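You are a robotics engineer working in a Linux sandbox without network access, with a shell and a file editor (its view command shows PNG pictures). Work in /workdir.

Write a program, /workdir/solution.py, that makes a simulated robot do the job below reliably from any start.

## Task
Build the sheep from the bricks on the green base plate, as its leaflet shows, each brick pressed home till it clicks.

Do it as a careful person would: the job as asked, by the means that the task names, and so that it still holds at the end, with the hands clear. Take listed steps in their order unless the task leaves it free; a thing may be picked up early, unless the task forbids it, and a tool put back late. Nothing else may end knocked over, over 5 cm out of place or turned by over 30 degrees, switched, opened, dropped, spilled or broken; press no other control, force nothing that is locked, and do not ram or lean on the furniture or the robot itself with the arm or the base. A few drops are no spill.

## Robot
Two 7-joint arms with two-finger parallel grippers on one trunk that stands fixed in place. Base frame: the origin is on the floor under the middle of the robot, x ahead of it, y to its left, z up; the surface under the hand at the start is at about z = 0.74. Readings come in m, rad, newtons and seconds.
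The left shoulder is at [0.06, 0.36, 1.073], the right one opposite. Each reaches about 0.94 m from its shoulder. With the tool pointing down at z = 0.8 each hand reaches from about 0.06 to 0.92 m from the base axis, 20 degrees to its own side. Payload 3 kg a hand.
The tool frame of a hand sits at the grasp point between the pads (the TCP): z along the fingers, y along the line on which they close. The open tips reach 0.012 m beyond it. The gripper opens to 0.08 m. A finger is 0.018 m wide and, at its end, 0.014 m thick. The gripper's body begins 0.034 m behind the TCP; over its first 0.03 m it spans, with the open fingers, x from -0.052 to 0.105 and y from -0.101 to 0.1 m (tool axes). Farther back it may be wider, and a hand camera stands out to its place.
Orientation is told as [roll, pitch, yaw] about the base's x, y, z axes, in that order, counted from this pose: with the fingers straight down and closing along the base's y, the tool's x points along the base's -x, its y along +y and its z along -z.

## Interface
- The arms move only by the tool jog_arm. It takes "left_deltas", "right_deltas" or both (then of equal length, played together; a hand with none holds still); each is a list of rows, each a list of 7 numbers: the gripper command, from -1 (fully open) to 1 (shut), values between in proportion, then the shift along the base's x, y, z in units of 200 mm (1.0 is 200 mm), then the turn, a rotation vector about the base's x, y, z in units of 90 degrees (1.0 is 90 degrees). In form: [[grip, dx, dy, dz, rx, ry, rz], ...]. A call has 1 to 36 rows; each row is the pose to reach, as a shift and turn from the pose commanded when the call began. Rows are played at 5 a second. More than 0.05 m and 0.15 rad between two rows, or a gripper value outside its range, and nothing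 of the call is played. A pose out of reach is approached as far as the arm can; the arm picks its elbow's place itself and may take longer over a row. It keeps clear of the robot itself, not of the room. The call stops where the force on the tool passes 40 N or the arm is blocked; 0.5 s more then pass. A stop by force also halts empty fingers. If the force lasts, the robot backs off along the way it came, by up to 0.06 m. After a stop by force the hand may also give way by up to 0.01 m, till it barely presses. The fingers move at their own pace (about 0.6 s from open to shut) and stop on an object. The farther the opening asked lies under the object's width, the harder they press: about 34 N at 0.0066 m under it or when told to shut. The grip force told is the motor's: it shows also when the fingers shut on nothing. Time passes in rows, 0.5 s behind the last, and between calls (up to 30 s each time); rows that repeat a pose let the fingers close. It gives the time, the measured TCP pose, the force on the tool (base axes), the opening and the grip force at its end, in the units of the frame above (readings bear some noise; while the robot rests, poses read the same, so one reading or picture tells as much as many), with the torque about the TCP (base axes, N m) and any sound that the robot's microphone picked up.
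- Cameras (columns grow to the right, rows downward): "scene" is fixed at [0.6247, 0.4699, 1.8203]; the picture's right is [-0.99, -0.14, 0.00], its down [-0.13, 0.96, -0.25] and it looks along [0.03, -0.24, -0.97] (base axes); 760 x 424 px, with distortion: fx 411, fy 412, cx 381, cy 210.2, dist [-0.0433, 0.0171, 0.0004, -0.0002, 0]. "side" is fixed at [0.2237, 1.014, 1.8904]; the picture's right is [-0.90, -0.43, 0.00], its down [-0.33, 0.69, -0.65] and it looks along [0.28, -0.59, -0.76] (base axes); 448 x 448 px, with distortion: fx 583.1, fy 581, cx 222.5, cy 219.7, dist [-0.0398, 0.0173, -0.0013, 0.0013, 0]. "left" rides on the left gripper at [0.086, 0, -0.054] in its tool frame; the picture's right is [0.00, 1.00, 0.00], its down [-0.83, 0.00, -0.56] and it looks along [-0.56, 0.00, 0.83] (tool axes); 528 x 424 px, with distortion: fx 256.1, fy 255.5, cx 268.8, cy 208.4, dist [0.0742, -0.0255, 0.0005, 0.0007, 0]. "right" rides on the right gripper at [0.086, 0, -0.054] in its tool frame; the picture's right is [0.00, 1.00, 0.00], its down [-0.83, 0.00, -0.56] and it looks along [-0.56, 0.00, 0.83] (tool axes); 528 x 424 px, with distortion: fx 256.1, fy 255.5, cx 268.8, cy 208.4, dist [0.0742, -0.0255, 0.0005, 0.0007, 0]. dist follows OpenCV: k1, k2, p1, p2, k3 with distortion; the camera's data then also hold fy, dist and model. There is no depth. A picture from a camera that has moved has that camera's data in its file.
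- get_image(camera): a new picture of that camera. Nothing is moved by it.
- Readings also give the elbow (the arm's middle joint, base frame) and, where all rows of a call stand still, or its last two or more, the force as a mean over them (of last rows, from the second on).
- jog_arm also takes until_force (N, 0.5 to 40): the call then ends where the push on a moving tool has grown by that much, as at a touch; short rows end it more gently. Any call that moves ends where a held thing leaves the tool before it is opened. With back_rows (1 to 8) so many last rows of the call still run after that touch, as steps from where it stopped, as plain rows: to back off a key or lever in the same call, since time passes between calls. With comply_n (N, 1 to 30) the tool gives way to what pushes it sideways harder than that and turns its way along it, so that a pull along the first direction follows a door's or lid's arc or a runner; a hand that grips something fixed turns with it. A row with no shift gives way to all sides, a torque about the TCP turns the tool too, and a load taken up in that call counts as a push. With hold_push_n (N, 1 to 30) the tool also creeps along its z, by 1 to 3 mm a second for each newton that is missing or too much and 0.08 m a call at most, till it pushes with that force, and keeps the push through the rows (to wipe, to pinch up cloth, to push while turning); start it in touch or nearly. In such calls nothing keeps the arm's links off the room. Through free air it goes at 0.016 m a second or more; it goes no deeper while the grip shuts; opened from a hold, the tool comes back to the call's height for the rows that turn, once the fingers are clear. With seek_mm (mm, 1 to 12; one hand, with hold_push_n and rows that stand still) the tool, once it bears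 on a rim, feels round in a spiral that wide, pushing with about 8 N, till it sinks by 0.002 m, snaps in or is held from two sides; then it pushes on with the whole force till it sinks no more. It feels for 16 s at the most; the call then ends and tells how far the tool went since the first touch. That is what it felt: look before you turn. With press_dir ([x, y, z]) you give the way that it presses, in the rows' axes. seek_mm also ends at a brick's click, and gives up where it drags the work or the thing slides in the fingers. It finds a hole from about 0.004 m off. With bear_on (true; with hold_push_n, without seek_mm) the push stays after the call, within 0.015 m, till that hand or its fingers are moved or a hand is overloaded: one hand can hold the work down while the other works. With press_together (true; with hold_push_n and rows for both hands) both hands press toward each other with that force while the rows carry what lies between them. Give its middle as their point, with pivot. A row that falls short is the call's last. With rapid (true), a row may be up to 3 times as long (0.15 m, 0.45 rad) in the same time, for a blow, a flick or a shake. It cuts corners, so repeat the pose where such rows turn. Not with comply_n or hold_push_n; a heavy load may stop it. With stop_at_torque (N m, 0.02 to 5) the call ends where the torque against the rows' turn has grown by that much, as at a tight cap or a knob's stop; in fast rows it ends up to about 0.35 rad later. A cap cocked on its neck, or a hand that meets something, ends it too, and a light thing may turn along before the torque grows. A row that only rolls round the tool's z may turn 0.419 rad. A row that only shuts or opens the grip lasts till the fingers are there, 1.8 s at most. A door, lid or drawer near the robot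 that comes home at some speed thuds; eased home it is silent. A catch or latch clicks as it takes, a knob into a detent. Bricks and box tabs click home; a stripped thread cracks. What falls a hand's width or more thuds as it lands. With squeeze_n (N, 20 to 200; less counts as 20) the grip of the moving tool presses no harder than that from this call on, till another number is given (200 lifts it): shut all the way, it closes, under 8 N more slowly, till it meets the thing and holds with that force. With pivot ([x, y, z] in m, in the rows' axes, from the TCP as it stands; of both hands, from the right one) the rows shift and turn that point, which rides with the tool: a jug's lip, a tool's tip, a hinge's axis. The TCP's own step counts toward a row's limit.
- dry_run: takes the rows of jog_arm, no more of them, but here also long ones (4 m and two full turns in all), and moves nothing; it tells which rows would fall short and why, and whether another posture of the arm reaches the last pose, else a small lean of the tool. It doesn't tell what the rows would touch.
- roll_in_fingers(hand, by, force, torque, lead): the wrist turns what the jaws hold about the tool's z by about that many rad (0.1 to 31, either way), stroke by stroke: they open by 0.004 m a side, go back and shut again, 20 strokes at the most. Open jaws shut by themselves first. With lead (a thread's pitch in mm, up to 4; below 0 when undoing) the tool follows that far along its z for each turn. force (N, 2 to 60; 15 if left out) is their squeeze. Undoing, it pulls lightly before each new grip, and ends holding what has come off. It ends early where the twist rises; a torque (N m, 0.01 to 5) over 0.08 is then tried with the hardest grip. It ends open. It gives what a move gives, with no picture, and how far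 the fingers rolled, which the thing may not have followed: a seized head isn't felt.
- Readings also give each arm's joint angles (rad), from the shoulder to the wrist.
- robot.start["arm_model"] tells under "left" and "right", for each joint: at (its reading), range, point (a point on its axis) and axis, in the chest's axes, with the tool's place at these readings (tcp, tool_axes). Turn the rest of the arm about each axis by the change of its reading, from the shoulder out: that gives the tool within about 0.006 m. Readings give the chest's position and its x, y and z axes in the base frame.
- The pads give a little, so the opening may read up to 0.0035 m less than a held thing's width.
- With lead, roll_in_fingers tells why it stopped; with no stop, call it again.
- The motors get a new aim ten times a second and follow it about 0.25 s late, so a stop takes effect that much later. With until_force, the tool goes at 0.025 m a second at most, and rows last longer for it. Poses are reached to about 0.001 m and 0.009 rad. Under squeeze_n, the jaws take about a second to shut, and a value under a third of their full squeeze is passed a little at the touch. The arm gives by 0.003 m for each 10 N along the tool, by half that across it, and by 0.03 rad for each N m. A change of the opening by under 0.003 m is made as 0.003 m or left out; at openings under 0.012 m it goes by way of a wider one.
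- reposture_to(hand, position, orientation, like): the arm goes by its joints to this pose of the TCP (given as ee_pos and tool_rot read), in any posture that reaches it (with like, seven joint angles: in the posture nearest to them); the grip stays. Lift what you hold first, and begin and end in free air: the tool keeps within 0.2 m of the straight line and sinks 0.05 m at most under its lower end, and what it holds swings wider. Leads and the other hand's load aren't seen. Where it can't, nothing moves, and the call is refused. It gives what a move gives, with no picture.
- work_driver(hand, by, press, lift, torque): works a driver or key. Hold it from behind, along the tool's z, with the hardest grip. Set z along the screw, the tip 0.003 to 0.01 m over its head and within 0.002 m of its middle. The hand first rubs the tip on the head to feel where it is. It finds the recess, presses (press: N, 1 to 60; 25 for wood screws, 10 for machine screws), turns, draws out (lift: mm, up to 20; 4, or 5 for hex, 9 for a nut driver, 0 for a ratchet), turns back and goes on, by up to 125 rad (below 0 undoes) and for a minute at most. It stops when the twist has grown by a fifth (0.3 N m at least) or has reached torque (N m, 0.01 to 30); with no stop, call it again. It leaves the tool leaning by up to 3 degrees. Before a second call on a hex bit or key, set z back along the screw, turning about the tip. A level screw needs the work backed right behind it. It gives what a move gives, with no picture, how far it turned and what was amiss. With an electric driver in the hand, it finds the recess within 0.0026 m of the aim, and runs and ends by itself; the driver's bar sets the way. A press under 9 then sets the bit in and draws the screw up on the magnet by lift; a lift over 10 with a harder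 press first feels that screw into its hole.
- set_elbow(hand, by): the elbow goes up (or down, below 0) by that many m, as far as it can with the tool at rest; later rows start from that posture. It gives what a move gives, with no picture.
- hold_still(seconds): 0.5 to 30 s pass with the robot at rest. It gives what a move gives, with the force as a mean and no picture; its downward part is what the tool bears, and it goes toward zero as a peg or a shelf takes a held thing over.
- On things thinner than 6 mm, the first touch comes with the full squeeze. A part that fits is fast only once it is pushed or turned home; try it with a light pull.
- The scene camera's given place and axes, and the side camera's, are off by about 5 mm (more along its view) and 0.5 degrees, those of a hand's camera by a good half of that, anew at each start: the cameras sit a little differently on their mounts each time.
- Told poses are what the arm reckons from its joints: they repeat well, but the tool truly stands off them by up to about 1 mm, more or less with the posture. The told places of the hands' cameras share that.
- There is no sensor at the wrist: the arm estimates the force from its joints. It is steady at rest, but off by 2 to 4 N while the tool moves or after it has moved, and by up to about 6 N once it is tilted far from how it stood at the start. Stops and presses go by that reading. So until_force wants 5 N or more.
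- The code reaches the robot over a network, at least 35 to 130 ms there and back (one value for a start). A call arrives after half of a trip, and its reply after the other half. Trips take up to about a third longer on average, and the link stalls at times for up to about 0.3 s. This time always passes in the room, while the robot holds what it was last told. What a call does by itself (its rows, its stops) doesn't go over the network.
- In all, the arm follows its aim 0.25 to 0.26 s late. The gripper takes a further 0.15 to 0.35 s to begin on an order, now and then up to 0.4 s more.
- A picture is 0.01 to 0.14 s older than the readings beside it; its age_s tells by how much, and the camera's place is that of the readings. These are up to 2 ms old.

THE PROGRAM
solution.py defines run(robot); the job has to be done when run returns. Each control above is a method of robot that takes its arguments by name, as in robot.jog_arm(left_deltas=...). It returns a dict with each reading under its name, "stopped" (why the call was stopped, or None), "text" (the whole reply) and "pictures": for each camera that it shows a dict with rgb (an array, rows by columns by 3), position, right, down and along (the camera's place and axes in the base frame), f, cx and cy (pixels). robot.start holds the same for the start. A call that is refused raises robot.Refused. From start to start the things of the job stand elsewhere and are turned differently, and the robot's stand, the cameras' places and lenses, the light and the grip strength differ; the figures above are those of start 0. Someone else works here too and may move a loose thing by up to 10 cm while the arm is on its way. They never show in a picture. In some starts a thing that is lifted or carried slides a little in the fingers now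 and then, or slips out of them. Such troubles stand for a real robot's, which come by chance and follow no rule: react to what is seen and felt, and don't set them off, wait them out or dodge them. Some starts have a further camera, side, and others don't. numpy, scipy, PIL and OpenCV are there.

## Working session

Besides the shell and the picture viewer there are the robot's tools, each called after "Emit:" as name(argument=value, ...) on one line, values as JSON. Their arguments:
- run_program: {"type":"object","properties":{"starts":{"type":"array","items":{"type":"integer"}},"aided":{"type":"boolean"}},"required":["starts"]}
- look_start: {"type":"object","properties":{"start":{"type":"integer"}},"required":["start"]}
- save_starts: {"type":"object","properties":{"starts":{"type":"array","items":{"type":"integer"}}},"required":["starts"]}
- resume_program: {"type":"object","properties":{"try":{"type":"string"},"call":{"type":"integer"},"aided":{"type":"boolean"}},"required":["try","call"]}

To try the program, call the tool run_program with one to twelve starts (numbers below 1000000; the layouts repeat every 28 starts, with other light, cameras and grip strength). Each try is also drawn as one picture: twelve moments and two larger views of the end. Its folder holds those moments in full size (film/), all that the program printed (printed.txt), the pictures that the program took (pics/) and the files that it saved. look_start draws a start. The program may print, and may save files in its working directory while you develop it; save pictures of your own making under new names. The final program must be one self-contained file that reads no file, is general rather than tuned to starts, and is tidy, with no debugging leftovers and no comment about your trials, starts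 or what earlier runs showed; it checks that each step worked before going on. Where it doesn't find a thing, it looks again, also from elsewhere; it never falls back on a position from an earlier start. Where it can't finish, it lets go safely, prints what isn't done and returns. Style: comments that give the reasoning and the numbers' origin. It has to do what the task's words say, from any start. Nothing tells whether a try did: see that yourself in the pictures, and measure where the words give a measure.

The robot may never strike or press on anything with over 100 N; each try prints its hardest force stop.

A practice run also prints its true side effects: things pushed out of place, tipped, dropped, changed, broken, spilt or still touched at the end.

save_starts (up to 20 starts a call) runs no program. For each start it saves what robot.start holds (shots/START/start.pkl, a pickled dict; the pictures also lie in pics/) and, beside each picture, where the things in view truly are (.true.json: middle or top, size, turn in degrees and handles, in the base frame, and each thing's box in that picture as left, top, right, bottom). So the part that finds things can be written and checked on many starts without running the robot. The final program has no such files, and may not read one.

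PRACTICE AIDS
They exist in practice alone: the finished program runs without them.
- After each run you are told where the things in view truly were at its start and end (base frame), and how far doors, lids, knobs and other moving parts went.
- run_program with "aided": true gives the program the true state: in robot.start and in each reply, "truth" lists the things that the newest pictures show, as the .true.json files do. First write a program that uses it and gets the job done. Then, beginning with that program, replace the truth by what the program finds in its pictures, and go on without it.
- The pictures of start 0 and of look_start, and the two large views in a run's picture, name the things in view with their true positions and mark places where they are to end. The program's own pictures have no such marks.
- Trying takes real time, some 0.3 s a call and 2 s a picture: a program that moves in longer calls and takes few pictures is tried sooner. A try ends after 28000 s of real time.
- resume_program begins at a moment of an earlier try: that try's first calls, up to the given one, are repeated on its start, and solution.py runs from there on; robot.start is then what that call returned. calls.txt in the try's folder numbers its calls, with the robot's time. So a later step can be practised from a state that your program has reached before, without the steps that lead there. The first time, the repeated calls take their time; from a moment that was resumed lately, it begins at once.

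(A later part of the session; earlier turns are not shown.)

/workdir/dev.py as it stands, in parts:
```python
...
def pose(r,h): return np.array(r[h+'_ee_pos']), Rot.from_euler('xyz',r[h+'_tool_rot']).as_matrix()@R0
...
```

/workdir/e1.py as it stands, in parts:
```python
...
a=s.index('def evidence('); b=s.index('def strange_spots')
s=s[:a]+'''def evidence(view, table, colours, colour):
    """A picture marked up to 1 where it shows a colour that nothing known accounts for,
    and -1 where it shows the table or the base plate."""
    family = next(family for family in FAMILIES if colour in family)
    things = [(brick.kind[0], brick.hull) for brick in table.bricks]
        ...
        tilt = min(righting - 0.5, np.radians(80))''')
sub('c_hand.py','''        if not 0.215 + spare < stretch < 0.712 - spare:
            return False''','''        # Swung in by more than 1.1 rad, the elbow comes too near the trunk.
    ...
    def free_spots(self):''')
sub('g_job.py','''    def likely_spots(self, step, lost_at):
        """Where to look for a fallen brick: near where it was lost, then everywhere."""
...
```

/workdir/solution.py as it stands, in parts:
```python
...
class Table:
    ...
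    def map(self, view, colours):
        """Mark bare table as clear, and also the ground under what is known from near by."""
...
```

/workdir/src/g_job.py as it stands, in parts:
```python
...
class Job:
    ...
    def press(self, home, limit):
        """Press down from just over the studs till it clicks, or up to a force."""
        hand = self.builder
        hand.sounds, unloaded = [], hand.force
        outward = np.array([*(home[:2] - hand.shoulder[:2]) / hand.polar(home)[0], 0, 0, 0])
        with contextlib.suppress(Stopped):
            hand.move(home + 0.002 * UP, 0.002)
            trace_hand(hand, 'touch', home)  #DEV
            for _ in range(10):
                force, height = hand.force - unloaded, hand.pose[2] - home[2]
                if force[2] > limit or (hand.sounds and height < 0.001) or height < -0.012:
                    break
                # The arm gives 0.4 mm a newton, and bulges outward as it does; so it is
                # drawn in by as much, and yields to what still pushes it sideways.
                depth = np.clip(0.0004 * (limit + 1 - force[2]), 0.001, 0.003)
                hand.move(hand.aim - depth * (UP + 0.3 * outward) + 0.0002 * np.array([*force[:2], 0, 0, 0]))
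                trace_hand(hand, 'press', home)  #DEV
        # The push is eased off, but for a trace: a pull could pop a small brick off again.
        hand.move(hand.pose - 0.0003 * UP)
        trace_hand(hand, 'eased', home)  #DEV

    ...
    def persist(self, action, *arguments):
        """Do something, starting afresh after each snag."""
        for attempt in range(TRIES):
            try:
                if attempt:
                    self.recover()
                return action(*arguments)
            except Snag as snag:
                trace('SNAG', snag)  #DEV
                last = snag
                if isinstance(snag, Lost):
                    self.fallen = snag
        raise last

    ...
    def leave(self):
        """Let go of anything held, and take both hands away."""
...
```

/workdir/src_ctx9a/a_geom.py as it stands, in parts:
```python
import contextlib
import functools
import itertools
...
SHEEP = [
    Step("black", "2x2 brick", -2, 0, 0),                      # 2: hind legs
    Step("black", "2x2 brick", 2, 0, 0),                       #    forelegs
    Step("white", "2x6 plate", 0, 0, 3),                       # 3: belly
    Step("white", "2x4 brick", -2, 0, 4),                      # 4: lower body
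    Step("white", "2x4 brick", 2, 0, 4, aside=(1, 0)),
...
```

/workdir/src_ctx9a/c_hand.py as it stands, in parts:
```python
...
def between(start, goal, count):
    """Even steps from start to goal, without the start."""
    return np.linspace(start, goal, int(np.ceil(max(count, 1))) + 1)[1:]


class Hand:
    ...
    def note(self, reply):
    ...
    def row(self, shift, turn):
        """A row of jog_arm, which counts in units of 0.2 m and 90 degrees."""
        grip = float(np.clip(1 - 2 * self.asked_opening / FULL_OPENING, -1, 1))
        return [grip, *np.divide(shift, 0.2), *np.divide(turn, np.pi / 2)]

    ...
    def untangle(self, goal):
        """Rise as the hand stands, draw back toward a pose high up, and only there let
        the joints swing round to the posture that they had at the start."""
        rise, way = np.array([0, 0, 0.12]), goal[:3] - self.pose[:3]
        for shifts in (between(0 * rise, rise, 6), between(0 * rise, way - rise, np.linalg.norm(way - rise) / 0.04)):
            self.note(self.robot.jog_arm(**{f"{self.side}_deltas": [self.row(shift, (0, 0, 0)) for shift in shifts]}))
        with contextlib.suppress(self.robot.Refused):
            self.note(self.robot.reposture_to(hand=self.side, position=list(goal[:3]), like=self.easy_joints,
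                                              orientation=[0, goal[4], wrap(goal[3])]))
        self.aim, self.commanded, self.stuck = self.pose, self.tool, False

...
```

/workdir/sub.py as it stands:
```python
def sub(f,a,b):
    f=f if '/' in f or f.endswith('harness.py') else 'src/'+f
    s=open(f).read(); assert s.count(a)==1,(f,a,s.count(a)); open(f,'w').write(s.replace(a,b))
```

View /workdir/pics/leaf2.png

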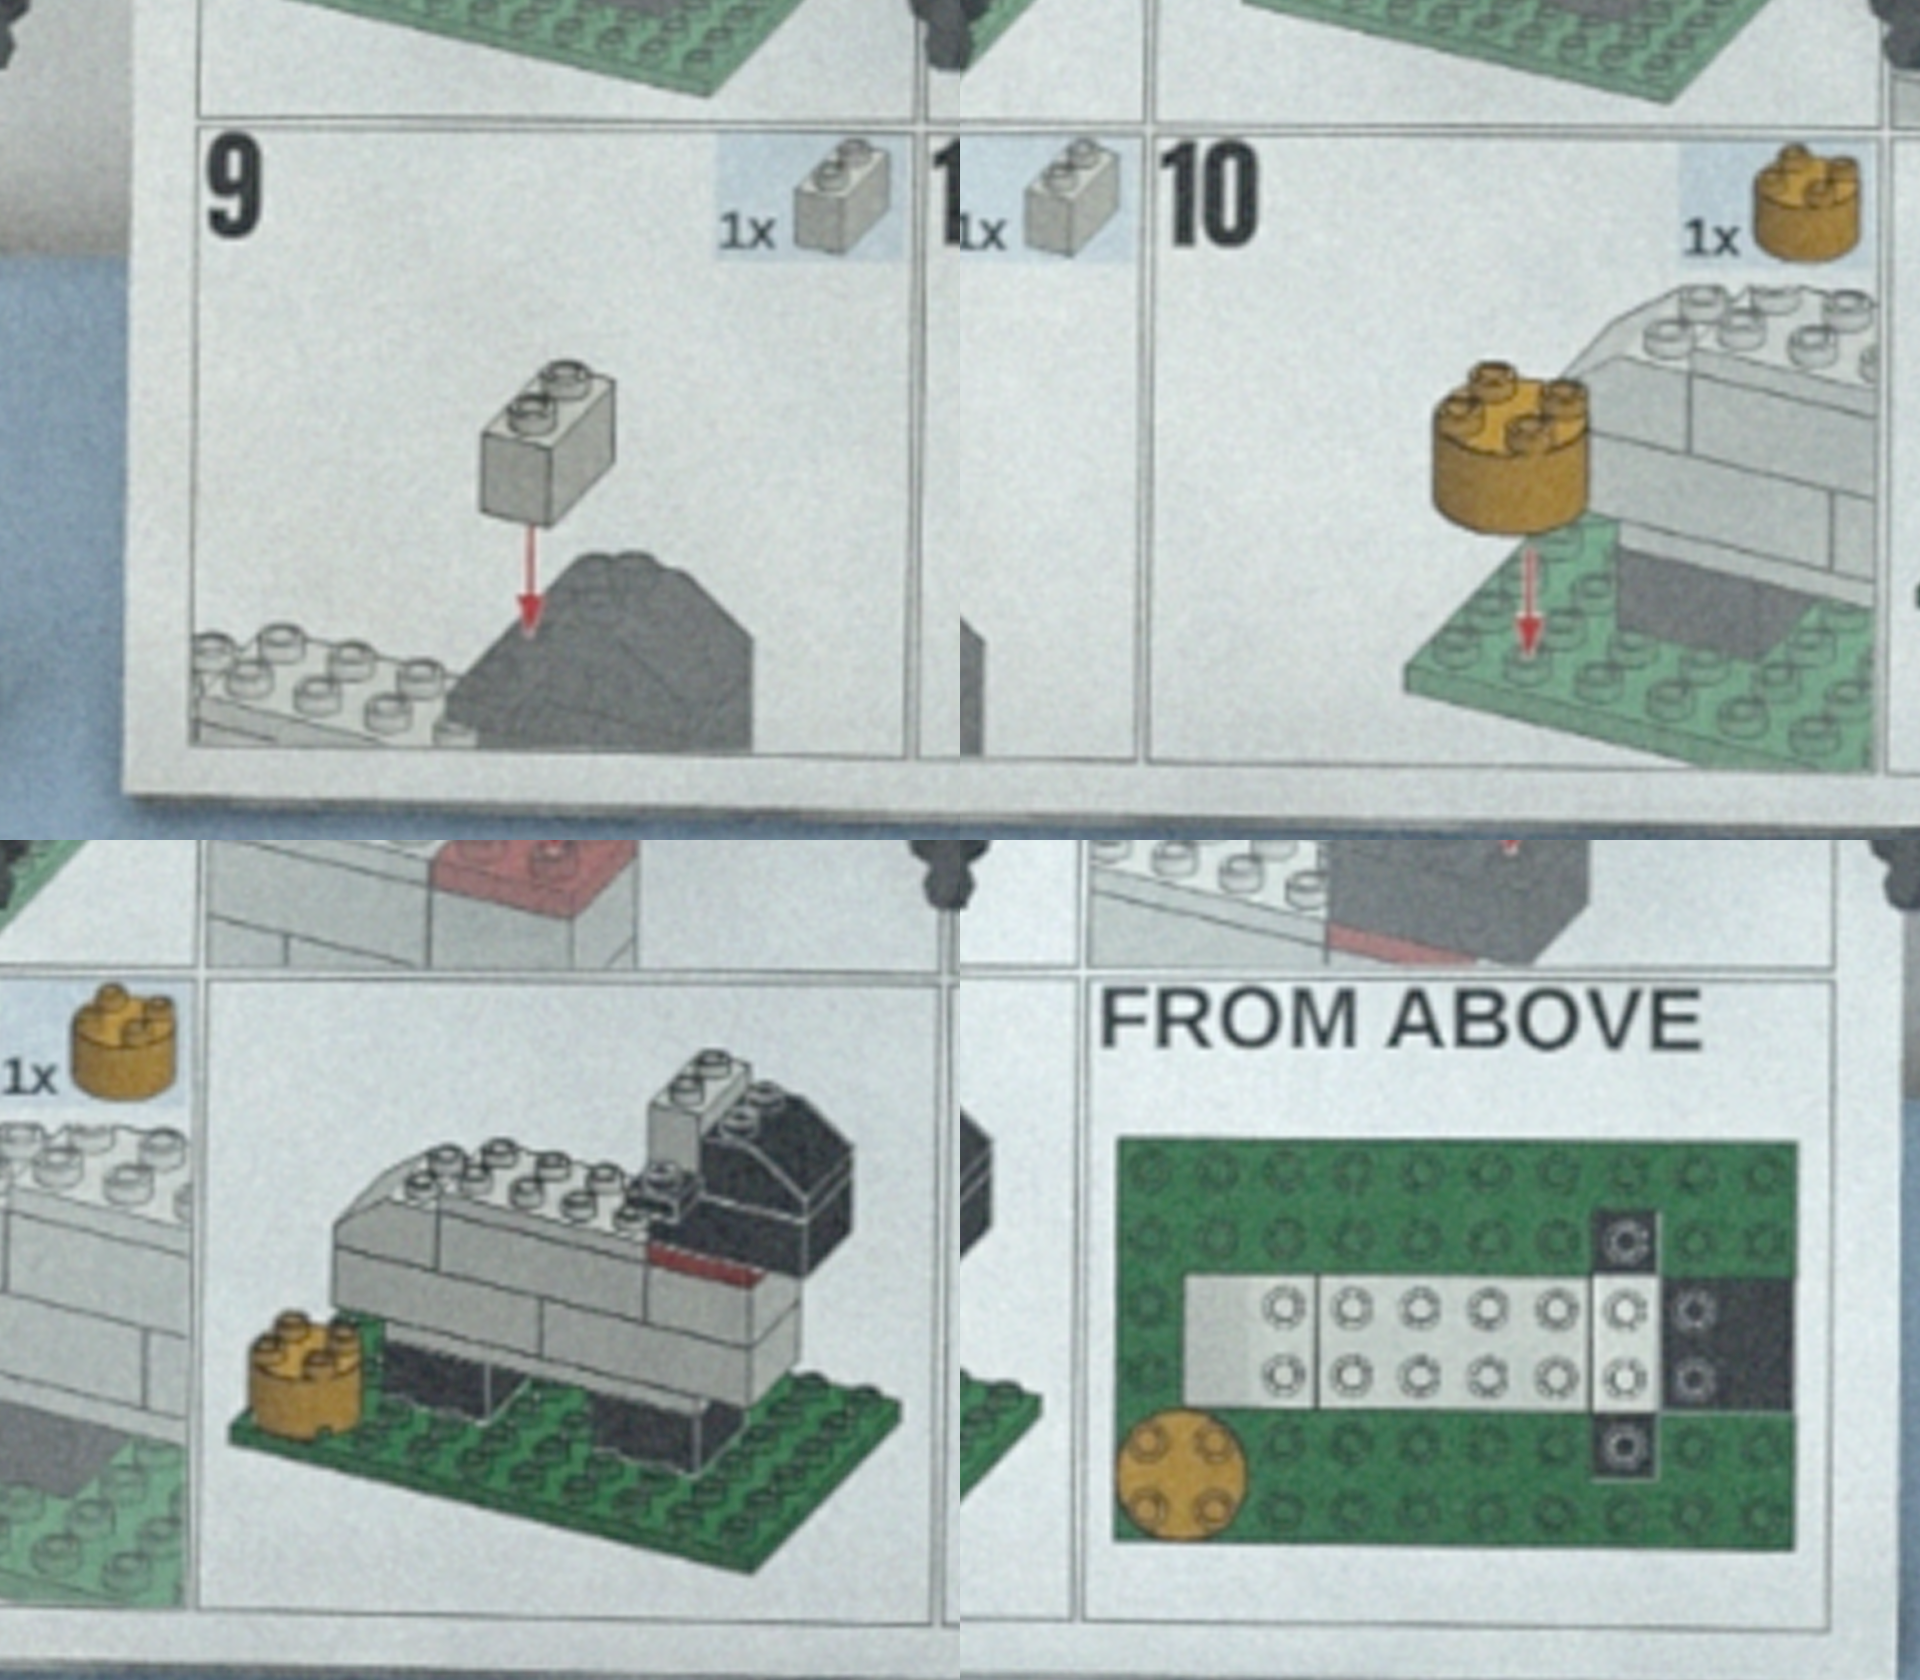

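```bash
cd /workdir && python - <<'EOF'
from sub import sub
sub('a_geom.py','''import contextlib
import functools''','''"""Build the leaflet's sheep from loose bricks on the green base plate.

Studs take a brick only within about 0.8 mm, so all is measured from near by with the
hands' cameras, by laying models of the bricks on the edges in their pictures. After a
survey of the table, each brick in the leaflet's order is looked at from above, picked,
looked at again together with the plate, and pressed down till it clicks. Whatever goes
otherwise raises a Snag: the robot then looks at what has changed, gathers a brick that
has fallen, and begins that step afresh.
"""

import contextlib
import functools''')
sub('g_job.py','''    except Snag as snag:
        print(f"Giving up: {snag}. Not built in:", ", ".join(step.name for step in SHEEP[job.table.built:]))
    job.leave()''','''    except (Snag, robot.Refused) as reason:
        missing = ", ".join(step.name for step in SHEEP[job.table.built:])
        print(f"Giving up: {reason}. Not built in: {missing or 'nothing'}.")
    finally:
        job.leave()''')
sub('c_hand.py','''        rise, way = np.array([0, 0, 0.12]), goal[:3] - self.pose[:3]
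        for shifts in (between(0 * rise, rise, 6), between(0 * rise, way - rise, np.linalg.norm(way - rise) / 0.04)):
            self.note(self.robot.jog_arm(**{f"{self.side}_deltas": [self.row(shift, (0, 0, 0)) for shift in shifts]}))
        with contextlib.suppress(self.robot.Refused):
            self.note(''','''        rise = np.array([0, 0, 0.12])
        with contextlib.suppress(self.robot.Refused):
            for way, stride in ((rise, 0.02), (goal[:3] - self.pose[:3] - rise, 0.04)):
                rows = [self.row(shift, (0, 0, 0)) for shift in between(0 * way, way, np.linalg.norm(way) / stride)]
                self.note(self.robot.jog_arm(**{f"{self.side}_deltas": rows}))
            self.note(''')
sub('g_job.py','''    except (Snag, robot.Refused) as reason:''','''    except Snag as reason:''')
sub('g_job.py','''        # The push is eased off, but for a trace: a pull could pop a small brick off again.''','''        # The push is eased off, but not quite: a pull could pop a small brick off again.''')
EOF
./build.sh final && python -m py_compile solution.py && grep -n "trace\|DEV\|truth\|open(" solution.py; python - <<'EOF'
# unused names / variables check
import ast,re
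src=open('/workdir/solution.py').read(); t=ast.parse(src)
names=[n.name for n in ast.walk(t) if isinstance(n,(ast.FunctionDef,ast.ClassDef))]
names+=[x.id for n in t.body if isinstance(n,ast.Assign) for tt in n.targets for x in ast.walk(tt) if isinstance(x,ast.Name)]
print('used once:',[n for n in set(names) if len(re.findall(r'\b'+n+r'\b',src))<2])
for f in ast.walk(t):
    if isinstance(f,ast.FunctionDef):
        st={n.id for n in ast.walk(f) if isinstance(n,ast.Name) and isinstance(n.ctx,ast.Store)}|{a.arg for a in f.args.args}
        ld={n.id for n in ast.walk(f) if isinstance(n,ast.Name) and isinstance(n.ctx,ast.Load)}
        u=st-ld-{'_','self'}
        if u: print(f.name,u)
at={n.attr for n in ast.walk(t) if isinstance(n,ast.Attribute) and isinstance(n.ctx,ast.Store)}-{n.attr for n in ast.walk(t) if isinstance(n,ast.Attribute) and isinstance(n.ctx,ast.Load)}
print('attrs never read',at, 'maxlen',max(map(len,src.splitlines())))
EOF
grep -n -A14 "def untangle" solution.py; grep -n -B2 -A3 "TRIES = \|^HIGH" solution.py | head -20
```

```text
used once: ['__add__']
fetching_grasp {'_step'}
attrs never read set() maxlen 117
745:    def untangle(self, goal):
746-        """Rise as the hand stands, draw back toward a pose high up, and only there let
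747-        the joints swing round to the posture that they had at the start."""
748-        rise = np.array([0, 0, 0.12])
749-        with contextlib.suppress(self.robot.Refused):
750-            for way, stride in ((rise, 0.02), (goal[:3] - self.pose[:3] - rise, 0.04)):
751-                rows = [self.row(shift, (0, 0, 0)) for shift in between(0 * way, way, np.linalg.norm(way) / stride)]
752-                self.note(self.robot.jog_arm(**{f"{self.side}_deltas": rows}))
753-            self.note(self.robot.reposture_to(hand=self.side, position=list(goal[:3]), like=self.easy_joints,
754-                                              orientation=[0, goal[4], wrap(goal[3])]))
755-        self.aim, self.commanded, self.stuck = self.pose, self.tool, False
756-
757-    def move(self, goal, stride=0.04, **options):
758-        """Go straight to a pose."""
759-        way = self.unwound(goal) - self.aim
1569-# ----------------------------------------------------------------------------
1570-
1571:HIGH = TABLE + 0.31  # from here the fingertips pass over the cards, 0.27 m high
1572-HARDEST = 32         # newtons for a press; the arm stops by itself at 40
1573:TRIES = 12           # for each brick; righting a fallen one takes up to four of them
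1574-OVER_STUDS = 0.0054  # this far over its seat, a brick clears the studs but not a plate beside it
1575-HOME = 0.002         # a brick this near its seat is home; on top of the studs it stands 4 mm high
1576-
```

```bash
cd /workdir && cp solution.py final_a.py && cp -r src src_ctx9b
```

```text
(no output)
```

Emit:
run_program(starts=[116,121,124,127,128,131,134,137,112,114,120,123])

```text
start 116: the program ran to its end; ended at 731 s after 478 calls; force stops 0; side effects: none; picture: runs/031_start116/film.png
truly, at the start (base frame, m): green base plate middle [0.484, 0.036, 0.745], turned 61.0 degrees; black two-by-two brick middle [0.575, 0.373, 0.752], turned -140.0 degrees; black two-by-two brick middle [0.576, -0.187, 0.752], turned 106.0 degrees; white two-by-six building plate middle [0.663, -0.009, 0.745], turned 25.0 degrees; white two-by-four brick middle [0.514, 0.277, 0.752], turned 164.0 degrees; white two-by-four brick middle [0.662, 0.585, 0.752], turned 132.0 degrees; white two-by-four brick middle [0.779, 0.247, 0.752], turned 8.0 degrees; white two-by-two sloped brick middle [0.81, 0.391, 0.752], turned 10.0 degrees; white two-by-two brick middle [0.704, 0.214, 0.752], turned 107.0 degrees; white two-by-four building plate middle [0.647, 0.481, 0.745], turned 132.0 degrees; red two-by-two building plate middle [0.617, -0.102, 0.745], turned 38.0 degrees; black two-by-three brick middle [0.596, 0.262, 0.752], turned 153.0 degrees; black one-by-four building plate middle [0.716, 0.328, 0.745], turned -142.0 degrees; black two-by-two sloped brick middle [0.788, -0.026, 0.752], turned -167.0 degrees; white one-by-two brick middle [0.806, 0.111, 0.752], turned -178.0 degrees; yellow round brick middle [0.726, -0.187,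 0.752], turned 110.0 degrees
truly, at the end (base frame, m): green base plate middle [0.486, 0.043, 0.745], turned 61.0 degrees; black two-by-two brick middle [0.471, 0.015, 0.758], turned 151.0 degrees; black two-by-two brick middle [0.502, 0.071, 0.758], turned 151.0 degrees; white two-by-six building plate middle [0.486, 0.043, 0.771], turned 61.0 degrees; white two-by-four brick middle [0.502, 0.071, 0.784], turned 61.0 degrees; white two-by-four brick middle [0.486, 0.043, 0.803], turned 61.0 degrees; white two-by-four brick middle [0.47, 0.015, 0.784], turned 61.0 degrees; white two-by-two sloped brick middle [0.51, 0.085, 0.803], turned 61.0 degrees; white two-by-two brick middle [0.463, 0.001, 0.803], turned 61.0 degrees; white two-by-four building plate middle [0.486, 0.043, 0.816], turned 61.0 degrees; red two-by-two building plate middle [0.463, 0.001, 0.816], turned 61.0 degrees; black two-by-three brick middle [0.459, -0.006, 0.828], turned 61.0 degrees; black one-by-four building plate middle [0.466, 0.008, 0.841], turned 151.0 degrees; black two-by-two sloped brick middle [0.455, -0.013, 0.848], turned -119.0 degrees; white one-by-two brick middle [0.466, 0.008, 0.854], turned 151.0 degrees; yellow round brick middle [0.49, 0.115, 0.758], turned 151.0 degrees
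The sheep is built.

start 121: the program ran to its end; ended at 681 s after 462 calls; force stops 0; side effects: none; picture: runs/031_start121/film.png
truly, at the start (base frame, m): green base plate middle [0.671, 0.177, 0.745], turned -111.0 degrees; black two-by-two brick middle [0.582, 0.381, 0.752], turned -138.0 degrees; black two-by-two brick middle [0.498, 0.161, 0.752], turned -115.0 degrees; white two-by-six building plate middle [0.462, 0.058, 0.745], turned -130.0 degrees; white two-by-four brick middle [0.689, 0.385, 0.752], turned -50.0 degrees; white two-by-four brick middle [0.722, 0.501, 0.752], turned 153.0 degrees; white two-by-four brick middle [0.736, -0.049, 0.752], turned 102.0 degrees; white two-by-two sloped brick middle [0.821, 0.221, 0.752], turned 173.0 degrees; white two-by-two brick middle [0.562, 0.054, 0.752], turned 159.0 degrees; white two-by-four building plate middle [0.442, 0.554, 0.745], turned 112.0 degrees; red two-by-two building plate middle [0.72, -0.142, 0.745], turned 57.0 degrees; black two-by-three brick middle [0.811, 0.073, 0.752], turned -86.0 degrees; black one-by-four building plate middle [0.539, 0.287, 0.745], turned -19.0 degrees; black two-by-two sloped brick middle [0.752, 0.048, 0.752], turned 81.0 degrees; white one-by-two brick middle [0.429, 0.248, 0.752], turned -136.0 degrees; yellow round brick middle [0.561, -0.187, 0.752], turned -81.0 degrees
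truly, at the end (base frame, m): green base plate middle [0.675, 0.176, 0.745], turned -110.0 degrees; black two-by-two brick middle [0.664, 0.146, 0.758], turned 160.0 degrees; black two-by-two brick middle [0.686, 0.206, 0.758], turned -110.0 degrees; white two-by-six building plate middle [0.675, 0.176, 0.771], turned -110.0 degrees; white two-by-four brick middle [0.686, 0.206, 0.784], turned -110.0 degrees; white two-by-four brick middle [0.675, 0.176, 0.803], turned 70.0 degrees; white two-by-four brick middle [0.664, 0.146, 0.784], turned 70.0 degrees; white two-by-two sloped brick middle [0.692, 0.221, 0.803], turned 70.0 degrees; white two-by-two brick middle [0.658, 0.131, 0.803], turned 160.0 degrees; white two-by-four building plate middle [0.675, 0.176, 0.816], turned 70.0 degrees; red two-by-two building plate middle [0.658, 0.131, 0.816], turned 70.0 degrees; black two-by-three brick middle [0.655, 0.124, 0.829], turned -111.0 degrees; black one-by-four building plate middle [0.661, 0.139, 0.841], turned -21.0 degrees; black two-by-two sloped brick middle [0.653, 0.116, 0.848], turned -111.0 degrees; white one-by-two brick middle [0.661, 0.139, 0.854], turned 160.0 degrees; yellow round brick middle [0.667, 0.247, 0.758], turned -20.0 degrees
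The sheep is built.

start 124: the program ran to its end; ended at 704 s after 460 calls; force stops 0; side effects: none; picture: runs/031_start124/film.png
truly, at the start (base frame, m): green base plate middle [0.509, 0.323, 0.745], turned -50.0 degrees; black two-by-two brick middle [0.674, 0.419, 0.752], turned 52.0 degrees; black two-by-two brick middle [0.75, 0.151, 0.752], turned 88.0 degrees; white two-by-six building plate middle [0.391, 0.05, 0.745], turned 20.0 degrees; white two-by-four brick middle [0.68, 0.212, 0.752], turned -113.0 degrees; white two-by-four brick middle [0.486, 0.65, 0.752], turned 75.0 degrees; white two-by-four brick middle [0.61, 0.117, 0.752], turned -150.0 degrees; white two-by-two sloped brick middle [0.747, 0.301, 0.752], turned 54.0 degrees; white two-by-two brick middle [0.608, -0.094, 0.752], turned 140.0 degrees; white two-by-four building plate middle [0.448, 0.537, 0.745], turned -78.0 degrees; red two-by-two building plate middle [0.638, -0.017, 0.745], turned -65.0 degrees; black two-by-three brick middle [0.521, 0.152, 0.752], turned 52.0 degrees; black one-by-four building plate middle [0.714, 0.552, 0.745], turned -112.0 degrees; black two-by-two sloped brick middle [0.675, 0.357, 0.752], turned -126.0 degrees; white one-by-two brick middle [0.463, 0.454, 0.752], turned 167.0 degrees; yellow round brick middle [0.703, -0.025, 0.752], turned 75.0 degrees
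truly, at the end (base frame, m): green base plate middle [0.505, 0.327, 0.745], turned -50.0 degrees; black two-by-two brick middle [0.525, 0.302, 0.758], turned 40.0 degrees; black two-by-two brick middle [0.484, 0.351, 0.758], turned 40.0 degrees; white two-by-six building plate middle [0.505, 0.327, 0.771], turned 130.0 degrees; white two-by-four brick middle [0.525, 0.302, 0.784], turned -50.0 degrees; white two-by-four brick middle [0.505, 0.327, 0.803], turned -50.0 degrees; white two-by-four brick middle [0.484, 0.351, 0.784], turned -50.0 degrees; white two-by-two sloped brick middle [0.536, 0.29, 0.803], turned -50.0 degrees; white two-by-two brick middle [0.474, 0.363, 0.803], turned -140.0 degrees; white two-by-four building plate middle [0.505, 0.327, 0.816], turned -50.0 degrees; red two-by-two building plate middle [0.474, 0.363, 0.816], turned -50.0 degrees; black two-by-three brick middle [0.468, 0.369, 0.828], turned 130.0 degrees; black one-by-four building plate middle [0.479, 0.357, 0.841], turned -140.0 degrees; black two-by-two sloped brick middle [0.463, 0.376, 0.848], turned 130.0 degrees; white one-by-two brick middle [0.479, 0.357, 0.854], turned 40.0 degrees; yellow round brick middle [0.57, 0.298, 0.758], turned 40.0 degrees
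The sheep is built.

start 127: the program ran to its end; ended at 710 s after 477 calls; force stops 0; side effects: none; picture: runs/031_start127/film.png
truly, at the start (base frame, m): green base plate middle [0.582, 0.243, 0.745], turned 90.0 degrees; black two-by-two brick middle [0.576, 0.474, 0.752], turned 158.0 degrees; black two-by-two brick middle [0.501, 0.276, 0.752], turned -159.0 degrees; white two-by-six building plate middle [0.714, 0.379, 0.745], turned 102.0 degrees; white two-by-four brick middle [0.499, 0.442, 0.752], turned -119.0 degrees; white two-by-four brick middle [0.497, 0.528, 0.752], turned 164.0 degrees; white two-by-four brick middle [0.613, 0.088, 0.752], turned -163.0 degrees; white two-by-two sloped brick middle [0.479, 0.346, 0.752], turned -60.0 degrees; white two-by-two brick middle [0.502, -0.082, 0.752], turned 100.0 degrees; white two-by-four building plate middle [0.653, 0.628, 0.745], turned 45.0 degrees; red two-by-two building plate middle [0.661, 0.008, 0.745], turned 17.0 degrees; black two-by-three brick middle [0.749, 0.189, 0.752], turned 6.0 degrees; black one-by-four building plate middle [0.658, 0.496, 0.745], turned -68.0 degrees; black two-by-two sloped brick middle [0.53, 0.109, 0.752], turned -169.0 degrees; white one-by-two brick middle [0.69, 0.202, 0.752], turned 137.0 degrees; yellow round brick middle [0.451, 0.201, 0.752], turned -50.0 degrees
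truly, at the end (base frame, m): green base plate middle [0.58, 0.25, 0.745], turned 90.0 degrees; black two-by-two brick middle [0.58, 0.218, 0.758], turned 180.0 degrees; black two-by-two brick middle [0.581, 0.282, 0.758], turned -90.0 degrees; white two-by-six building plate middle [0.58, 0.25, 0.771], turned 90.0 degrees; white two-by-four brick middle [0.58, 0.218, 0.784], turned -90.0 degrees; white two-by-four brick middle [0.58, 0.25, 0.803], turned 90.0 degrees; white two-by-four brick middle [0.58, 0.282, 0.784], turned 90.0 degrees; white two-by-two sloped brick middle [0.58, 0.298, 0.803], turned 90.0 degrees; white two-by-two brick middle [0.58, 0.202, 0.803], turned 90.0 degrees; white two-by-four building plate middle [0.58, 0.25, 0.816], turned 90.0 degrees; red two-by-two building plate middle [0.58, 0.202, 0.816], turned 0.0 degrees; black two-by-three brick middle [0.58, 0.194, 0.829], turned 90.0 degrees; black one-by-four building plate middle [0.58, 0.21, 0.842], turned 180.0 degrees; black two-by-two sloped brick middle [0.58, 0.186, 0.848], turned -90.0 degrees; white one-by-two brick middle [0.58, 0.21, 0.854], turned 180.0 degrees; yellow round brick middle [0.549, 0.314, 0.758], turned -90.0 degrees
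The sheep is built.

start 128: the program ran to its end; ended at 975 s after 583 calls; force stops 0; side effects: none; picture: runs/031_start128/film.png
truly, at the start (base frame, m): green base plate middle [0.536, 0.222, 0.745], turned -112.0 degrees; black two-by-two brick middle [0.858, 0.37, 0.752], turned 87.0 degrees; black two-by-two brick middle [0.784, -0.119, 0.752], turned -173.0 degrees; white two-by-six building plate middle [0.737, 0.381, 0.745], turned -35.0 degrees; white two-by-four brick middle [0.861, 0.493, 0.752], turned -22.0 degrees; white two-by-four brick middle [0.528, 0.504, 0.752], turned 11.0 degrees; white two-by-four brick middle [0.695, -0.125, 0.752], turned 68.0 degrees; white two-by-two sloped brick middle [0.772, 0.508, 0.752], turned -75.0 degrees; white two-by-two brick middle [0.765, 0.12, 0.752], turned -115.0 degrees; white two-by-four building plate middle [0.631, 0.45, 0.745], turned 130.0 degrees; red two-by-two building plate middle [0.784, 0.189, 0.745], turned -57.0 degrees; black two-by-three brick middle [0.772, -0.039, 0.752], turned 87.0 degrees; black one-by-four building plate middle [0.542, 0.432, 0.745], turned 128.0 degrees; black two-by-two sloped brick middle [0.739, 0.048, 0.752], turned 119.0 degrees; white one-by-two brick middle [0.705, 0.636, 0.752], turned 50.0 degrees; yellow round brick middle [0.859, -0.13, 0.752], turned -169.0 degrees
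truly, at the end (base frame, m): green base plate middle [0.529, 0.227, 0.745], turned -113.0 degrees; black two-by-two brick middle [0.541, 0.257, 0.758], turned 157.0 degrees; black two-by-two brick middle [0.517, 0.198, 0.758], turned 157.0 degrees; white two-by-six building plate middle [0.529, 0.227, 0.771], turned -113.0 degrees; white two-by-four brick middle [0.529, 0.227, 0.803], turned -113.0 degrees; white two-by-four brick middle [0.541, 0.257, 0.784], turned -113.0 degrees; white two-by-four brick middle [0.517, 0.198, 0.784], turned 67.0 degrees; white two-by-two sloped brick middle [0.547, 0.272, 0.803], turned 68.0 degrees; white two-by-two brick middle [0.511, 0.183, 0.803], turned -112.0 degrees; white two-by-four building plate middle [0.529, 0.227, 0.816], turned 67.0 degrees; red two-by-two building plate middle [0.511, 0.183, 0.816], turned -22.0 degrees; black two-by-three brick middle [0.508, 0.176, 0.829], turned 68.0 degrees; black one-by-four building plate middle [0.514, 0.19, 0.841], turned 157.0 degrees; black two-by-two sloped brick middle [0.504, 0.168, 0.848], turned -113.0 degrees; white one-by-two brick middle [0.514, 0.19, 0.854], turned -23.0 degrees; yellow round brick middle [0.524, 0.299, 0.758], turned -113.0 degrees
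The sheep is built.

start 131: the program ran to its end; ended at 826 s after 532 calls; force stops 0; side effects: none; picture: runs/031_start131/film.png
truly, at the start (base frame, m): green base plate middle [0.682, 0.277, 0.745], turned -3.0 degrees; black two-by-two brick middle [0.818, 0.644, 0.752], turned 61.0 degrees; black two-by-two brick middle [0.589, 0.414, 0.752], turned 135.0 degrees; white two-by-six building plate middle [0.739, 0.003, 0.745], turned 120.0 degrees; white two-by-four brick middle [0.562, 0.559, 0.752], turned -63.0 degrees; white two-by-four brick middle [0.744, 0.687, 0.752], turned 53.0 degrees; white two-by-four brick middle [0.544, 0.15, 0.752], turned -180.0 degrees; white two-by-two sloped brick middle [0.552, 0.318, 0.752], turned 68.0 degrees; white two-by-two brick middle [0.741, 0.168, 0.752], turned 148.0 degrees; white two-by-four building plate middle [0.737, 0.523, 0.745], turned -172.0 degrees; red two-by-two building plate middle [0.847, -0.077, 0.745], turned 172.0 degrees; black two-by-three brick middle [0.809, 0.303, 0.752], turned -169.0 degrees; black one-by-four building plate middle [0.709, 0.405, 0.745], turned 27.0 degrees; black two-by-two sloped brick middle [0.839, 0.009, 0.752], turned -65.0 degrees; white one-by-two brick middle [0.493, 0.336, 0.752], turned 110.0 degrees; yellow round brick middle [0.514, 0.238, 0.752], turned 87.0 degrees
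truly, at the end (base frame, m): green base plate middle [0.676, 0.279, 0.745], turned -2.0 degrees; black two-by-two brick middle [0.708, 0.278, 0.758], turned -2.0 degrees; black two-by-two brick middle [0.644, 0.28, 0.758], turned 88.0 degrees; white two-by-six building plate middle [0.676, 0.279, 0.771], turned 178.0 degrees; white two-by-four brick middle [0.676, 0.279, 0.803], turned -2.0 degrees; white two-by-four brick middle [0.708, 0.278, 0.784], turned -2.0 degrees; white two-by-four brick middle [0.644, 0.28, 0.784], turned 178.0 degrees; white two-by-two sloped brick middle [0.628, 0.28, 0.803], turned 178.0 degrees; white two-by-two brick middle [0.724, 0.278, 0.803], turned 179.0 degrees; white two-by-four building plate middle [0.676, 0.279, 0.816], turned 178.0 degrees; red two-by-two building plate middle [0.724, 0.278, 0.816], turned 178.0 degrees; black two-by-three brick middle [0.732, 0.278, 0.829], turned 178.0 degrees; black one-by-four building plate middle [0.716, 0.278, 0.841], turned 89.0 degrees; black two-by-two sloped brick middle [0.74, 0.277, 0.848], turned -2.0 degrees; white one-by-two brick middle [0.716, 0.278, 0.854], turned 89.0 degrees; yellow round brick middle [0.611, 0.249, 0.758], turned 89.0 degrees
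The sheep is built.

start 134: the program ran to its end; ended at 744 s after 509 calls; force stops 0; side effects: none; picture: runs/031_start134/film.png
truly, at the start (base frame, m): green base plate middle [0.673, 0.028, 0.745], turned 102.0 degrees; black two-by-two brick middle [0.658, 0.28, 0.752], turned -54.0 degrees; black two-by-two brick middle [0.733, 0.347, 0.752], turned -83.0 degrees; white two-by-six building plate middle [0.759, 0.179, 0.745], turned 133.0 degrees; white two-by-four brick middle [0.512, 0.314, 0.752], turned -105.0 degrees; white two-by-four brick middle [0.706, 0.442, 0.752], turned -162.0 degrees; white two-by-four brick middle [0.433, 0.302, 0.752], turned -84.0 degrees; white two-by-two sloped brick middle [0.574, 0.353, 0.752], turned -107.0 degrees; white two-by-two brick middle [0.699, -0.126, 0.752], turned 85.0 degrees; white two-by-four building plate middle [0.364, 0.578, 0.745], turned 67.0 degrees; red two-by-two building plate middle [0.437, -0.003, 0.745], turned -55.0 degrees; black two-by-three brick middle [0.315, 0.267, 0.752], turned 176.0 degrees; black one-by-four building plate middle [0.396, 0.398, 0.745], turned -88.0 degrees; black two-by-two sloped brick middle [0.387, 0.221, 0.752], turned 134.0 degrees; white one-by-two brick middle [0.588, 0.223, 0.752], turned -37.0 degrees; yellow round brick middle [0.525, 0.235, 0.752], turned 101.0 degrees
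truly, at the end (base frame, m): green base plate middle [0.673, 0.031, 0.745], turned 102.0 degrees; black two-by-two brick middle [0.666, 0.062, 0.758], turned -78.0 degrees; black two-by-two brick middle [0.679, 0.0, 0.758], turned -78.0 degrees; white two-by-six building plate middle [0.673, 0.031, 0.771], turned 102.0 degrees; white two-by-four brick middle [0.666, 0.062, 0.784], turned -78.0 degrees; white two-by-four brick middle [0.673, 0.031, 0.803], turned 102.0 degrees; white two-by-four brick middle [0.679, 0.0, 0.784], turned -78.0 degrees; white two-by-two sloped brick middle [0.663, 0.078, 0.803], turned 102.0 degrees; white two-by-two brick middle [0.682, -0.016, 0.803], turned 102.0 degrees; white two-by-four building plate middle [0.673, 0.031, 0.816], turned -78.0 degrees; red two-by-two building plate middle [0.682, -0.016, 0.816], turned -78.0 degrees; black two-by-three brick middle [0.684, -0.024, 0.829], turned 102.0 degrees; black one-by-four building plate middle [0.681, -0.008, 0.841], turned -168.0 degrees; black two-by-two sloped brick middle [0.685, -0.031, 0.848], turned -78.0 degrees; white one-by-two brick middle [0.681, -0.008, 0.854], turned 12.0 degrees; yellow round brick middle [0.628, 0.087, 0.758], turned 102.0 degrees
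The sheep is built.

start 137: the program ran to its end; ended at 683 s after 475 calls; force stops 0; side effects: none; picture: runs/031_start137/film.png
truly, at the start (base frame, m): green base plate middle [0.614, 0.359, 0.745], turned 98.0 degrees; black two-by-two brick middle [0.801, 0.464, 0.752], turned -82.0 degrees; black two-by-two brick middle [0.641, 0.491, 0.752], turned -10.0 degrees; white two-by-six building plate middle [0.446, 0.142, 0.745], turned 137.0 degrees; white two-by-four brick middle [0.705, 0.57, 0.752], turned 153.0 degrees; white two-by-four brick middle [0.9, 0.597, 0.752], turned 46.0 degrees; white two-by-four brick middle [0.43, 0.29, 0.752], turned -166.0 degrees; white two-by-two sloped brick middle [0.861, 0.713, 0.752], turned 57.0 degrees; white two-by-two brick middle [0.707, 0.118, 0.752], turned 15.0 degrees; white two-by-four building plate middle [0.484, 0.498, 0.745], turned -113.0 degrees; red two-by-two building plate middle [0.785, 0.021, 0.745], turned 27.0 degrees; black two-by-three brick middle [0.607, 0.177, 0.752], turned 138.0 degrees; black one-by-four building plate middle [0.403, 0.555, 0.745], turned 24.0 degrees; black two-by-two sloped brick middle [0.537, 0.16, 0.752], turned 158.0 degrees; white one-by-two brick middle [0.587, 0.487, 0.752], turned 64.0 degrees; yellow round brick middle [0.628, 0.025, 0.752], turned 110.0 degrees
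truly, at the end (base frame, m): green base plate middle [0.616, 0.36, 0.745], turned 98.0 degrees; black two-by-two brick middle [0.62, 0.328, 0.758], turned -172.0 degrees; black two-by-two brick middle [0.611, 0.391, 0.758], turned -82.0 degrees; white two-by-six building plate middle [0.615, 0.36, 0.771], turned 98.0 degrees; white two-by-four brick middle [0.62, 0.328, 0.784], turned 98.0 degrees; white two-by-four brick middle [0.615, 0.36, 0.803], turned -82.0 degrees; white two-by-four brick middle [0.611, 0.391, 0.784], turned -82.0 degrees; white two-by-two sloped brick middle [0.608, 0.407, 0.803], turned 98.0 degrees; white two-by-two brick middle [0.622, 0.312, 0.803], turned 8.0 degrees; white two-by-four building plate middle [0.615, 0.359, 0.816], turned -82.0 degrees; red two-by-two building plate middle [0.622, 0.312, 0.816], turned 98.0 degrees; black two-by-three brick middle [0.623, 0.304, 0.828], turned 98.0 degrees; black one-by-four building plate middle [0.621, 0.32, 0.841], turned 8.0 degrees; black two-by-two sloped brick middle [0.624, 0.296, 0.848], turned -82.0 degrees; white one-by-two brick middle [0.621, 0.32, 0.854], turned 8.0 degrees; yellow round brick middle [0.575, 0.418, 0.758], turned -172.0 degrees
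The sheep is built.

start 112: the program ran to its end; ended at 815 s after 578 calls; force stops 0; side effects: none; picture: runs/031_start112/film.png
truly, at the start (base frame, m): green base plate middle [0.678, 0.313, 0.745], turned 41.0 degrees; black two-by-two brick middle [0.625, 0.576, 0.752], turned 101.0 degrees; black two-by-two brick middle [0.467, -0.011, 0.752], turned 179.0 degrees; white two-by-six building plate middle [0.744, -0.069, 0.745], turned -66.0 degrees; white two-by-four brick middle [0.832, 0.516, 0.752], turned 71.0 degrees; white two-by-four brick middle [0.605, 0.495, 0.752], turned 12.0 degrees; white two-by-four brick middle [0.513, 0.304, 0.752], turned 99.0 degrees; white two-by-two sloped brick middle [0.503, 0.465, 0.752], turned 66.0 degrees; white two-by-two brick middle [0.443, 0.182, 0.752], turned 150.0 degrees; white two-by-four building plate middle [0.447, 0.384, 0.745], turned 86.0 degrees; red two-by-two building plate middle [0.562, 0.003, 0.745], turned -78.0 degrees; black two-by-three brick middle [0.525, 0.201, 0.752], turned -9.0 degrees; black one-by-four building plate middle [0.716, 0.491, 0.745], turned 132.0 degrees; black two-by-two sloped brick middle [0.511, 0.119, 0.752], turned 79.0 degrees; white one-by-two brick middle [0.402, 0.419, 0.752], turned -93.0 degrees; yellow round brick middle [0.547, -0.132, 0.752], turned -100.0 degrees
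truly, at the end (base frame, m): green base plate middle [0.668, 0.315, 0.745], turned 42.0 degrees; black two-by-two brick middle [0.692, 0.337, 0.758], turned 42.0 degrees; black two-by-two brick middle [0.644, 0.294, 0.758], turned -138.0 degrees; white two-by-six building plate middle [0.668, 0.315, 0.771], turned -138.0 degrees; white two-by-four brick middle [0.668, 0.315, 0.803], turned 42.0 degrees; white two-by-four brick middle [0.644, 0.294, 0.784], turned 42.0 degrees; white two-by-four brick middle [0.692, 0.337, 0.784], turned 42.0 degrees; white two-by-two sloped brick middle [0.704, 0.347, 0.803], turned 42.0 degrees; white two-by-two brick middle [0.632, 0.283, 0.803], turned 132.0 degrees; white two-by-four building plate middle [0.668, 0.315, 0.816], turned 42.0 degrees; red two-by-two building plate middle [0.632, 0.283, 0.816], turned -48.0 degrees; black two-by-three brick middle [0.626, 0.278, 0.828], turned 42.0 degrees; black one-by-four building plate middle [0.638, 0.289, 0.841], turned 132.0 degrees; black two-by-two sloped brick middle [0.62, 0.273, 0.848], turned -138.0 degrees; white one-by-two brick middle [0.638, 0.289, 0.854], turned -48.0 degrees; yellow round brick middle [0.694, 0.382, 0.758], turned -138.0 degrees
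The sheep is built.

start 114: the program ran to its end; ended at 944 s after 641 calls; force stops 0; side effects: none; picture: runs/031_start114/film.png
truly, at the start (base frame, m): green base plate middle [0.523, 0.299, 0.745], turned 95.0 degrees; black two-by-two brick middle [0.63, 0.326, 0.752], turned 13.0 degrees; black two-by-two brick middle [0.52, 0.07, 0.752], turned -26.0 degrees; white two-by-six building plate middle [0.773, -0.08, 0.745], turned -128.0 degrees; white two-by-four brick middle [0.363, 0.345, 0.752], turned -122.0 degrees; white two-by-four brick middle [0.734, 0.375, 0.752], turned 28.0 degrees; white two-by-four brick middle [0.65, 0.247, 0.752], turned -171.0 degrees; white two-by-two sloped brick middle [0.643, 0.409, 0.752], turned -74.0 degrees; white two-by-two brick middle [0.74, 0.148, 0.752], turned 28.0 degrees; white two-by-four building plate middle [0.594, 0.546, 0.745], turned -57.0 degrees; red two-by-two building plate middle [0.546, -0.032, 0.745], turned -151.0 degrees; black two-by-three brick middle [0.75, 0.266, 0.752], turned -125.0 degrees; black one-by-four building plate middle [0.636, 0.641, 0.745], turned 69.0 degrees; black two-by-two sloped brick middle [0.633, 0.19, 0.752], turned -60.0 degrees; white one-by-two brick middle [0.476, 0.552, 0.752], turned -169.0 degrees; yellow round brick middle [0.553, 0.166, 0.752], turned 160.0 degrees
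truly, at the end (base frame, m): green base plate middle [0.519, 0.303, 0.745], turned 94.0 degrees; black two-by-two brick middle [0.521, 0.271, 0.758], turned 4.0 degrees; black two-by-two brick middle [0.516, 0.335, 0.758], turned 4.0 degrees; white two-by-six building plate middle [0.519, 0.303, 0.771], turned -86.0 degrees; white two-by-four brick middle [0.516, 0.335, 0.784], turned -86.0 degrees; white two-by-four brick middle [0.518, 0.303, 0.803], turned 94.0 degrees; white two-by-four brick middle [0.521, 0.271, 0.784], turned -86.0 degrees; white two-by-two sloped brick middle [0.522, 0.255, 0.803], turned -86.0 degrees; white two-by-two brick middle [0.515, 0.351, 0.803], turned 94.0 degrees; white two-by-four building plate middle [0.518, 0.303, 0.816], turned -86.0 degrees; red two-by-two building plate middle [0.515, 0.351, 0.816], turned -86.0 degrees; black two-by-three brick middle [0.514, 0.359, 0.828], turned -86.0 degrees; black one-by-four building plate middle [0.515, 0.343, 0.841], turned 4.0 degrees; black two-by-two sloped brick middle [0.514, 0.367, 0.848], turned 94.0 degrees; white one-by-two brick middle [0.515, 0.343, 0.854], turned -176.0 degrees; yellow round brick middle [0.555, 0.242, 0.758], turned 4.0 degrees
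The sheep is built.

start 120: the program ran to its end; ended at 673 s after 464 calls; force stops 0; side effects: none; picture: runs/031_start120/film.png
truly, at the start (base frame, m): green base plate middle [0.632, 0.35, 0.745], turned -9.0 degrees; black two-by-two brick middle [0.769, 0.45, 0.752], turned 22.0 degrees; black two-by-two brick middle [0.73, 0.217, 0.752], turned -176.0 degrees; white two-by-six building plate middle [0.569, 0.104, 0.745], turned -138.0 degrees; white two-by-four brick middle [0.773, 0.656, 0.752], turned -40.0 degrees; white two-by-four brick middle [0.623, 0.639, 0.752], turned -166.0 degrees; white two-by-four brick middle [0.788, 0.538, 0.752], turned 70.0 degrees; white two-by-two sloped brick middle [0.697, 0.664, 0.752], turned 128.0 degrees; white two-by-two brick middle [0.472, 0.258, 0.752], turned -148.0 degrees; white two-by-four building plate middle [0.506, 0.468, 0.745], turned 95.0 degrees; red two-by-two building plate middle [0.633, 0.248, 0.745], turned -91.0 degrees; black two-by-three brick middle [0.445, 0.176, 0.752], turned -53.0 degrees; black one-by-four building plate middle [0.626, 0.461, 0.745], turned 174.0 degrees; black two-by-two sloped brick middle [0.742, 0.034, 0.752], turned -61.0 degrees; white one-by-two brick middle [0.878, 0.331, 0.752], turned 130.0 degrees; yellow round brick middle [0.835, 0.26, 0.752], turned -99.0 degrees
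truly, at the end (base frame, m): green base plate middle [0.63, 0.349, 0.745], turned -8.0 degrees; black two-by-two brick middle [0.598, 0.354, 0.758], turned -9.0 degrees; black two-by-two brick middle [0.662, 0.344, 0.758], turned 172.0 degrees; white two-by-six building plate middle [0.63, 0.349, 0.771], turned 172.0 degrees; white two-by-four brick middle [0.63, 0.349, 0.803], turned -8.0 degrees; white two-by-four brick middle [0.598, 0.354, 0.784], turned 172.0 degrees; white two-by-four brick middle [0.662, 0.344, 0.784], turned -8.0 degrees; white two-by-two sloped brick middle [0.678, 0.342, 0.803], turned -8.0 degrees; white two-by-two brick middle [0.583, 0.356, 0.803], turned -98.0 degrees; white two-by-four building plate middle [0.63, 0.349, 0.816], turned -8.0 degrees; red two-by-two building plate middle [0.583, 0.356, 0.816], turned 172.0 degrees; black two-by-three brick middle [0.575, 0.357, 0.829], turned -8.0 degrees; black one-by-four building plate middle [0.59, 0.355, 0.841], turned 82.0 degrees; black two-by-two sloped brick middle [0.566, 0.358, 0.848], turned 172.0 degrees; white one-by-two brick middle [0.59, 0.355, 0.854], turned 82.0 degrees; yellow round brick middle [0.698, 0.371, 0.758], turned 172.0 degrees
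The sheep is built.

start 123: the program ran to its end; ended at 694 s after 448 calls; force stops 0; side effects: none; picture: runs/031_start123/film.png
truly, at the start (base frame, m): green base plate middle [0.497, 0.296, 0.745], turned 90.0 degrees; black two-by-two brick middle [0.538, 0.107, 0.752], turned -131.0 degrees; black two-by-two brick middle [0.75, 0.011, 0.752], turned -129.0 degrees; white two-by-six building plate middle [0.627, 0.185, 0.745], turned 131.0 degrees; white two-by-four brick middle [0.774, 0.381, 0.752], turned -62.0 degrees; white two-by-four brick middle [0.423, 0.43, 0.752], turned -32.0 degrees; white two-by-four brick middle [0.388, 0.188, 0.752], turned -102.0 degrees; white two-by-two sloped brick middle [0.678, 0.278, 0.752], turned 108.0 degrees; white two-by-two brick middle [0.616, -0.075, 0.752], turned 38.0 degrees; white two-by-four building plate middle [0.68, 0.439, 0.745], turned -148.0 degrees; red two-by-two building plate middle [0.701, -0.078, 0.745], turned 169.0 degrees; black two-by-three brick middle [0.864, -0.045, 0.752], turned -28.0 degrees; black one-by-four building plate middle [0.638, 0.364, 0.745], turned 160.0 degrees; black two-by-two sloped brick middle [0.677, 0.026, 0.752], turned -168.0 degrees; white one-by-two brick middle [0.677, 0.549, 0.752], turned -60.0 degrees; yellow round brick middle [0.449, 0.026, 0.752], turned -60.0 degrees
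truly, at the end (base frame, m): green base plate middle [0.494, 0.293, 0.745], turned 89.0 degrees; black two-by-two brick middle [0.494, 0.261, 0.758], turned -91.0 degrees; black two-by-two brick middle [0.494, 0.325, 0.758], turned -91.0 degrees; white two-by-six building plate middle [0.494, 0.293, 0.771], turned 89.0 degrees; white two-by-four brick middle [0.494, 0.293, 0.803], turned -91.0 degrees; white two-by-four brick middle [0.494, 0.325, 0.784], turned -91.0 degrees; white two-by-four brick middle [0.494, 0.261, 0.784], turned -91.0 degrees; white two-by-two sloped brick middle [0.493, 0.245, 0.803], turned -91.0 degrees; white two-by-two brick middle [0.495, 0.341, 0.803], turned 89.0 degrees; white two-by-four building plate middle [0.494, 0.293, 0.816], turned -91.0 degrees; red two-by-two building plate middle [0.494, 0.341, 0.816], turned 179.0 degrees; black two-by-three brick middle [0.495, 0.349, 0.829], turned 89.0 degrees; black one-by-four building plate middle [0.494, 0.333, 0.841], turned 179.0 degrees; black two-by-two sloped brick middle [0.495, 0.357, 0.848], turned 89.0 degrees; white one-by-two brick middle [0.494, 0.333, 0.854], turned -1.0 degrees; yellow round brick middle [0.525, 0.229, 0.758], turned -90.0 degrees
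The sheep is built.
```

```bash
cd /workdir; ls runs/031_start114 | head; sed -n 1,6p runs/031_start114/calls.txt | cut -c1-250; cut -d' ' -f2- runs/031_start114/calls.txt | sed 's/[0-9.]\+/N/g' | sort | uniq -c | sort -rn | head -12 | cut -c1-200; ls runs/031_start114/pics | head -5
```

```text
calls.txt
film
film.png
pics
printed.txt
solution.py
1 1.2 s jog_arm
2 3.7 s jog_arm
3 7.7 s jog_arm
4 8.7 s jog_arm
5 8.9 s get_image
6 11.1 s jog_arm
    511 N s jog_arm
    116 N s get_image
     14 N s set_elbow
000_left.json
000_left.png
000_right.json
000_right.png
000_scene.json
```

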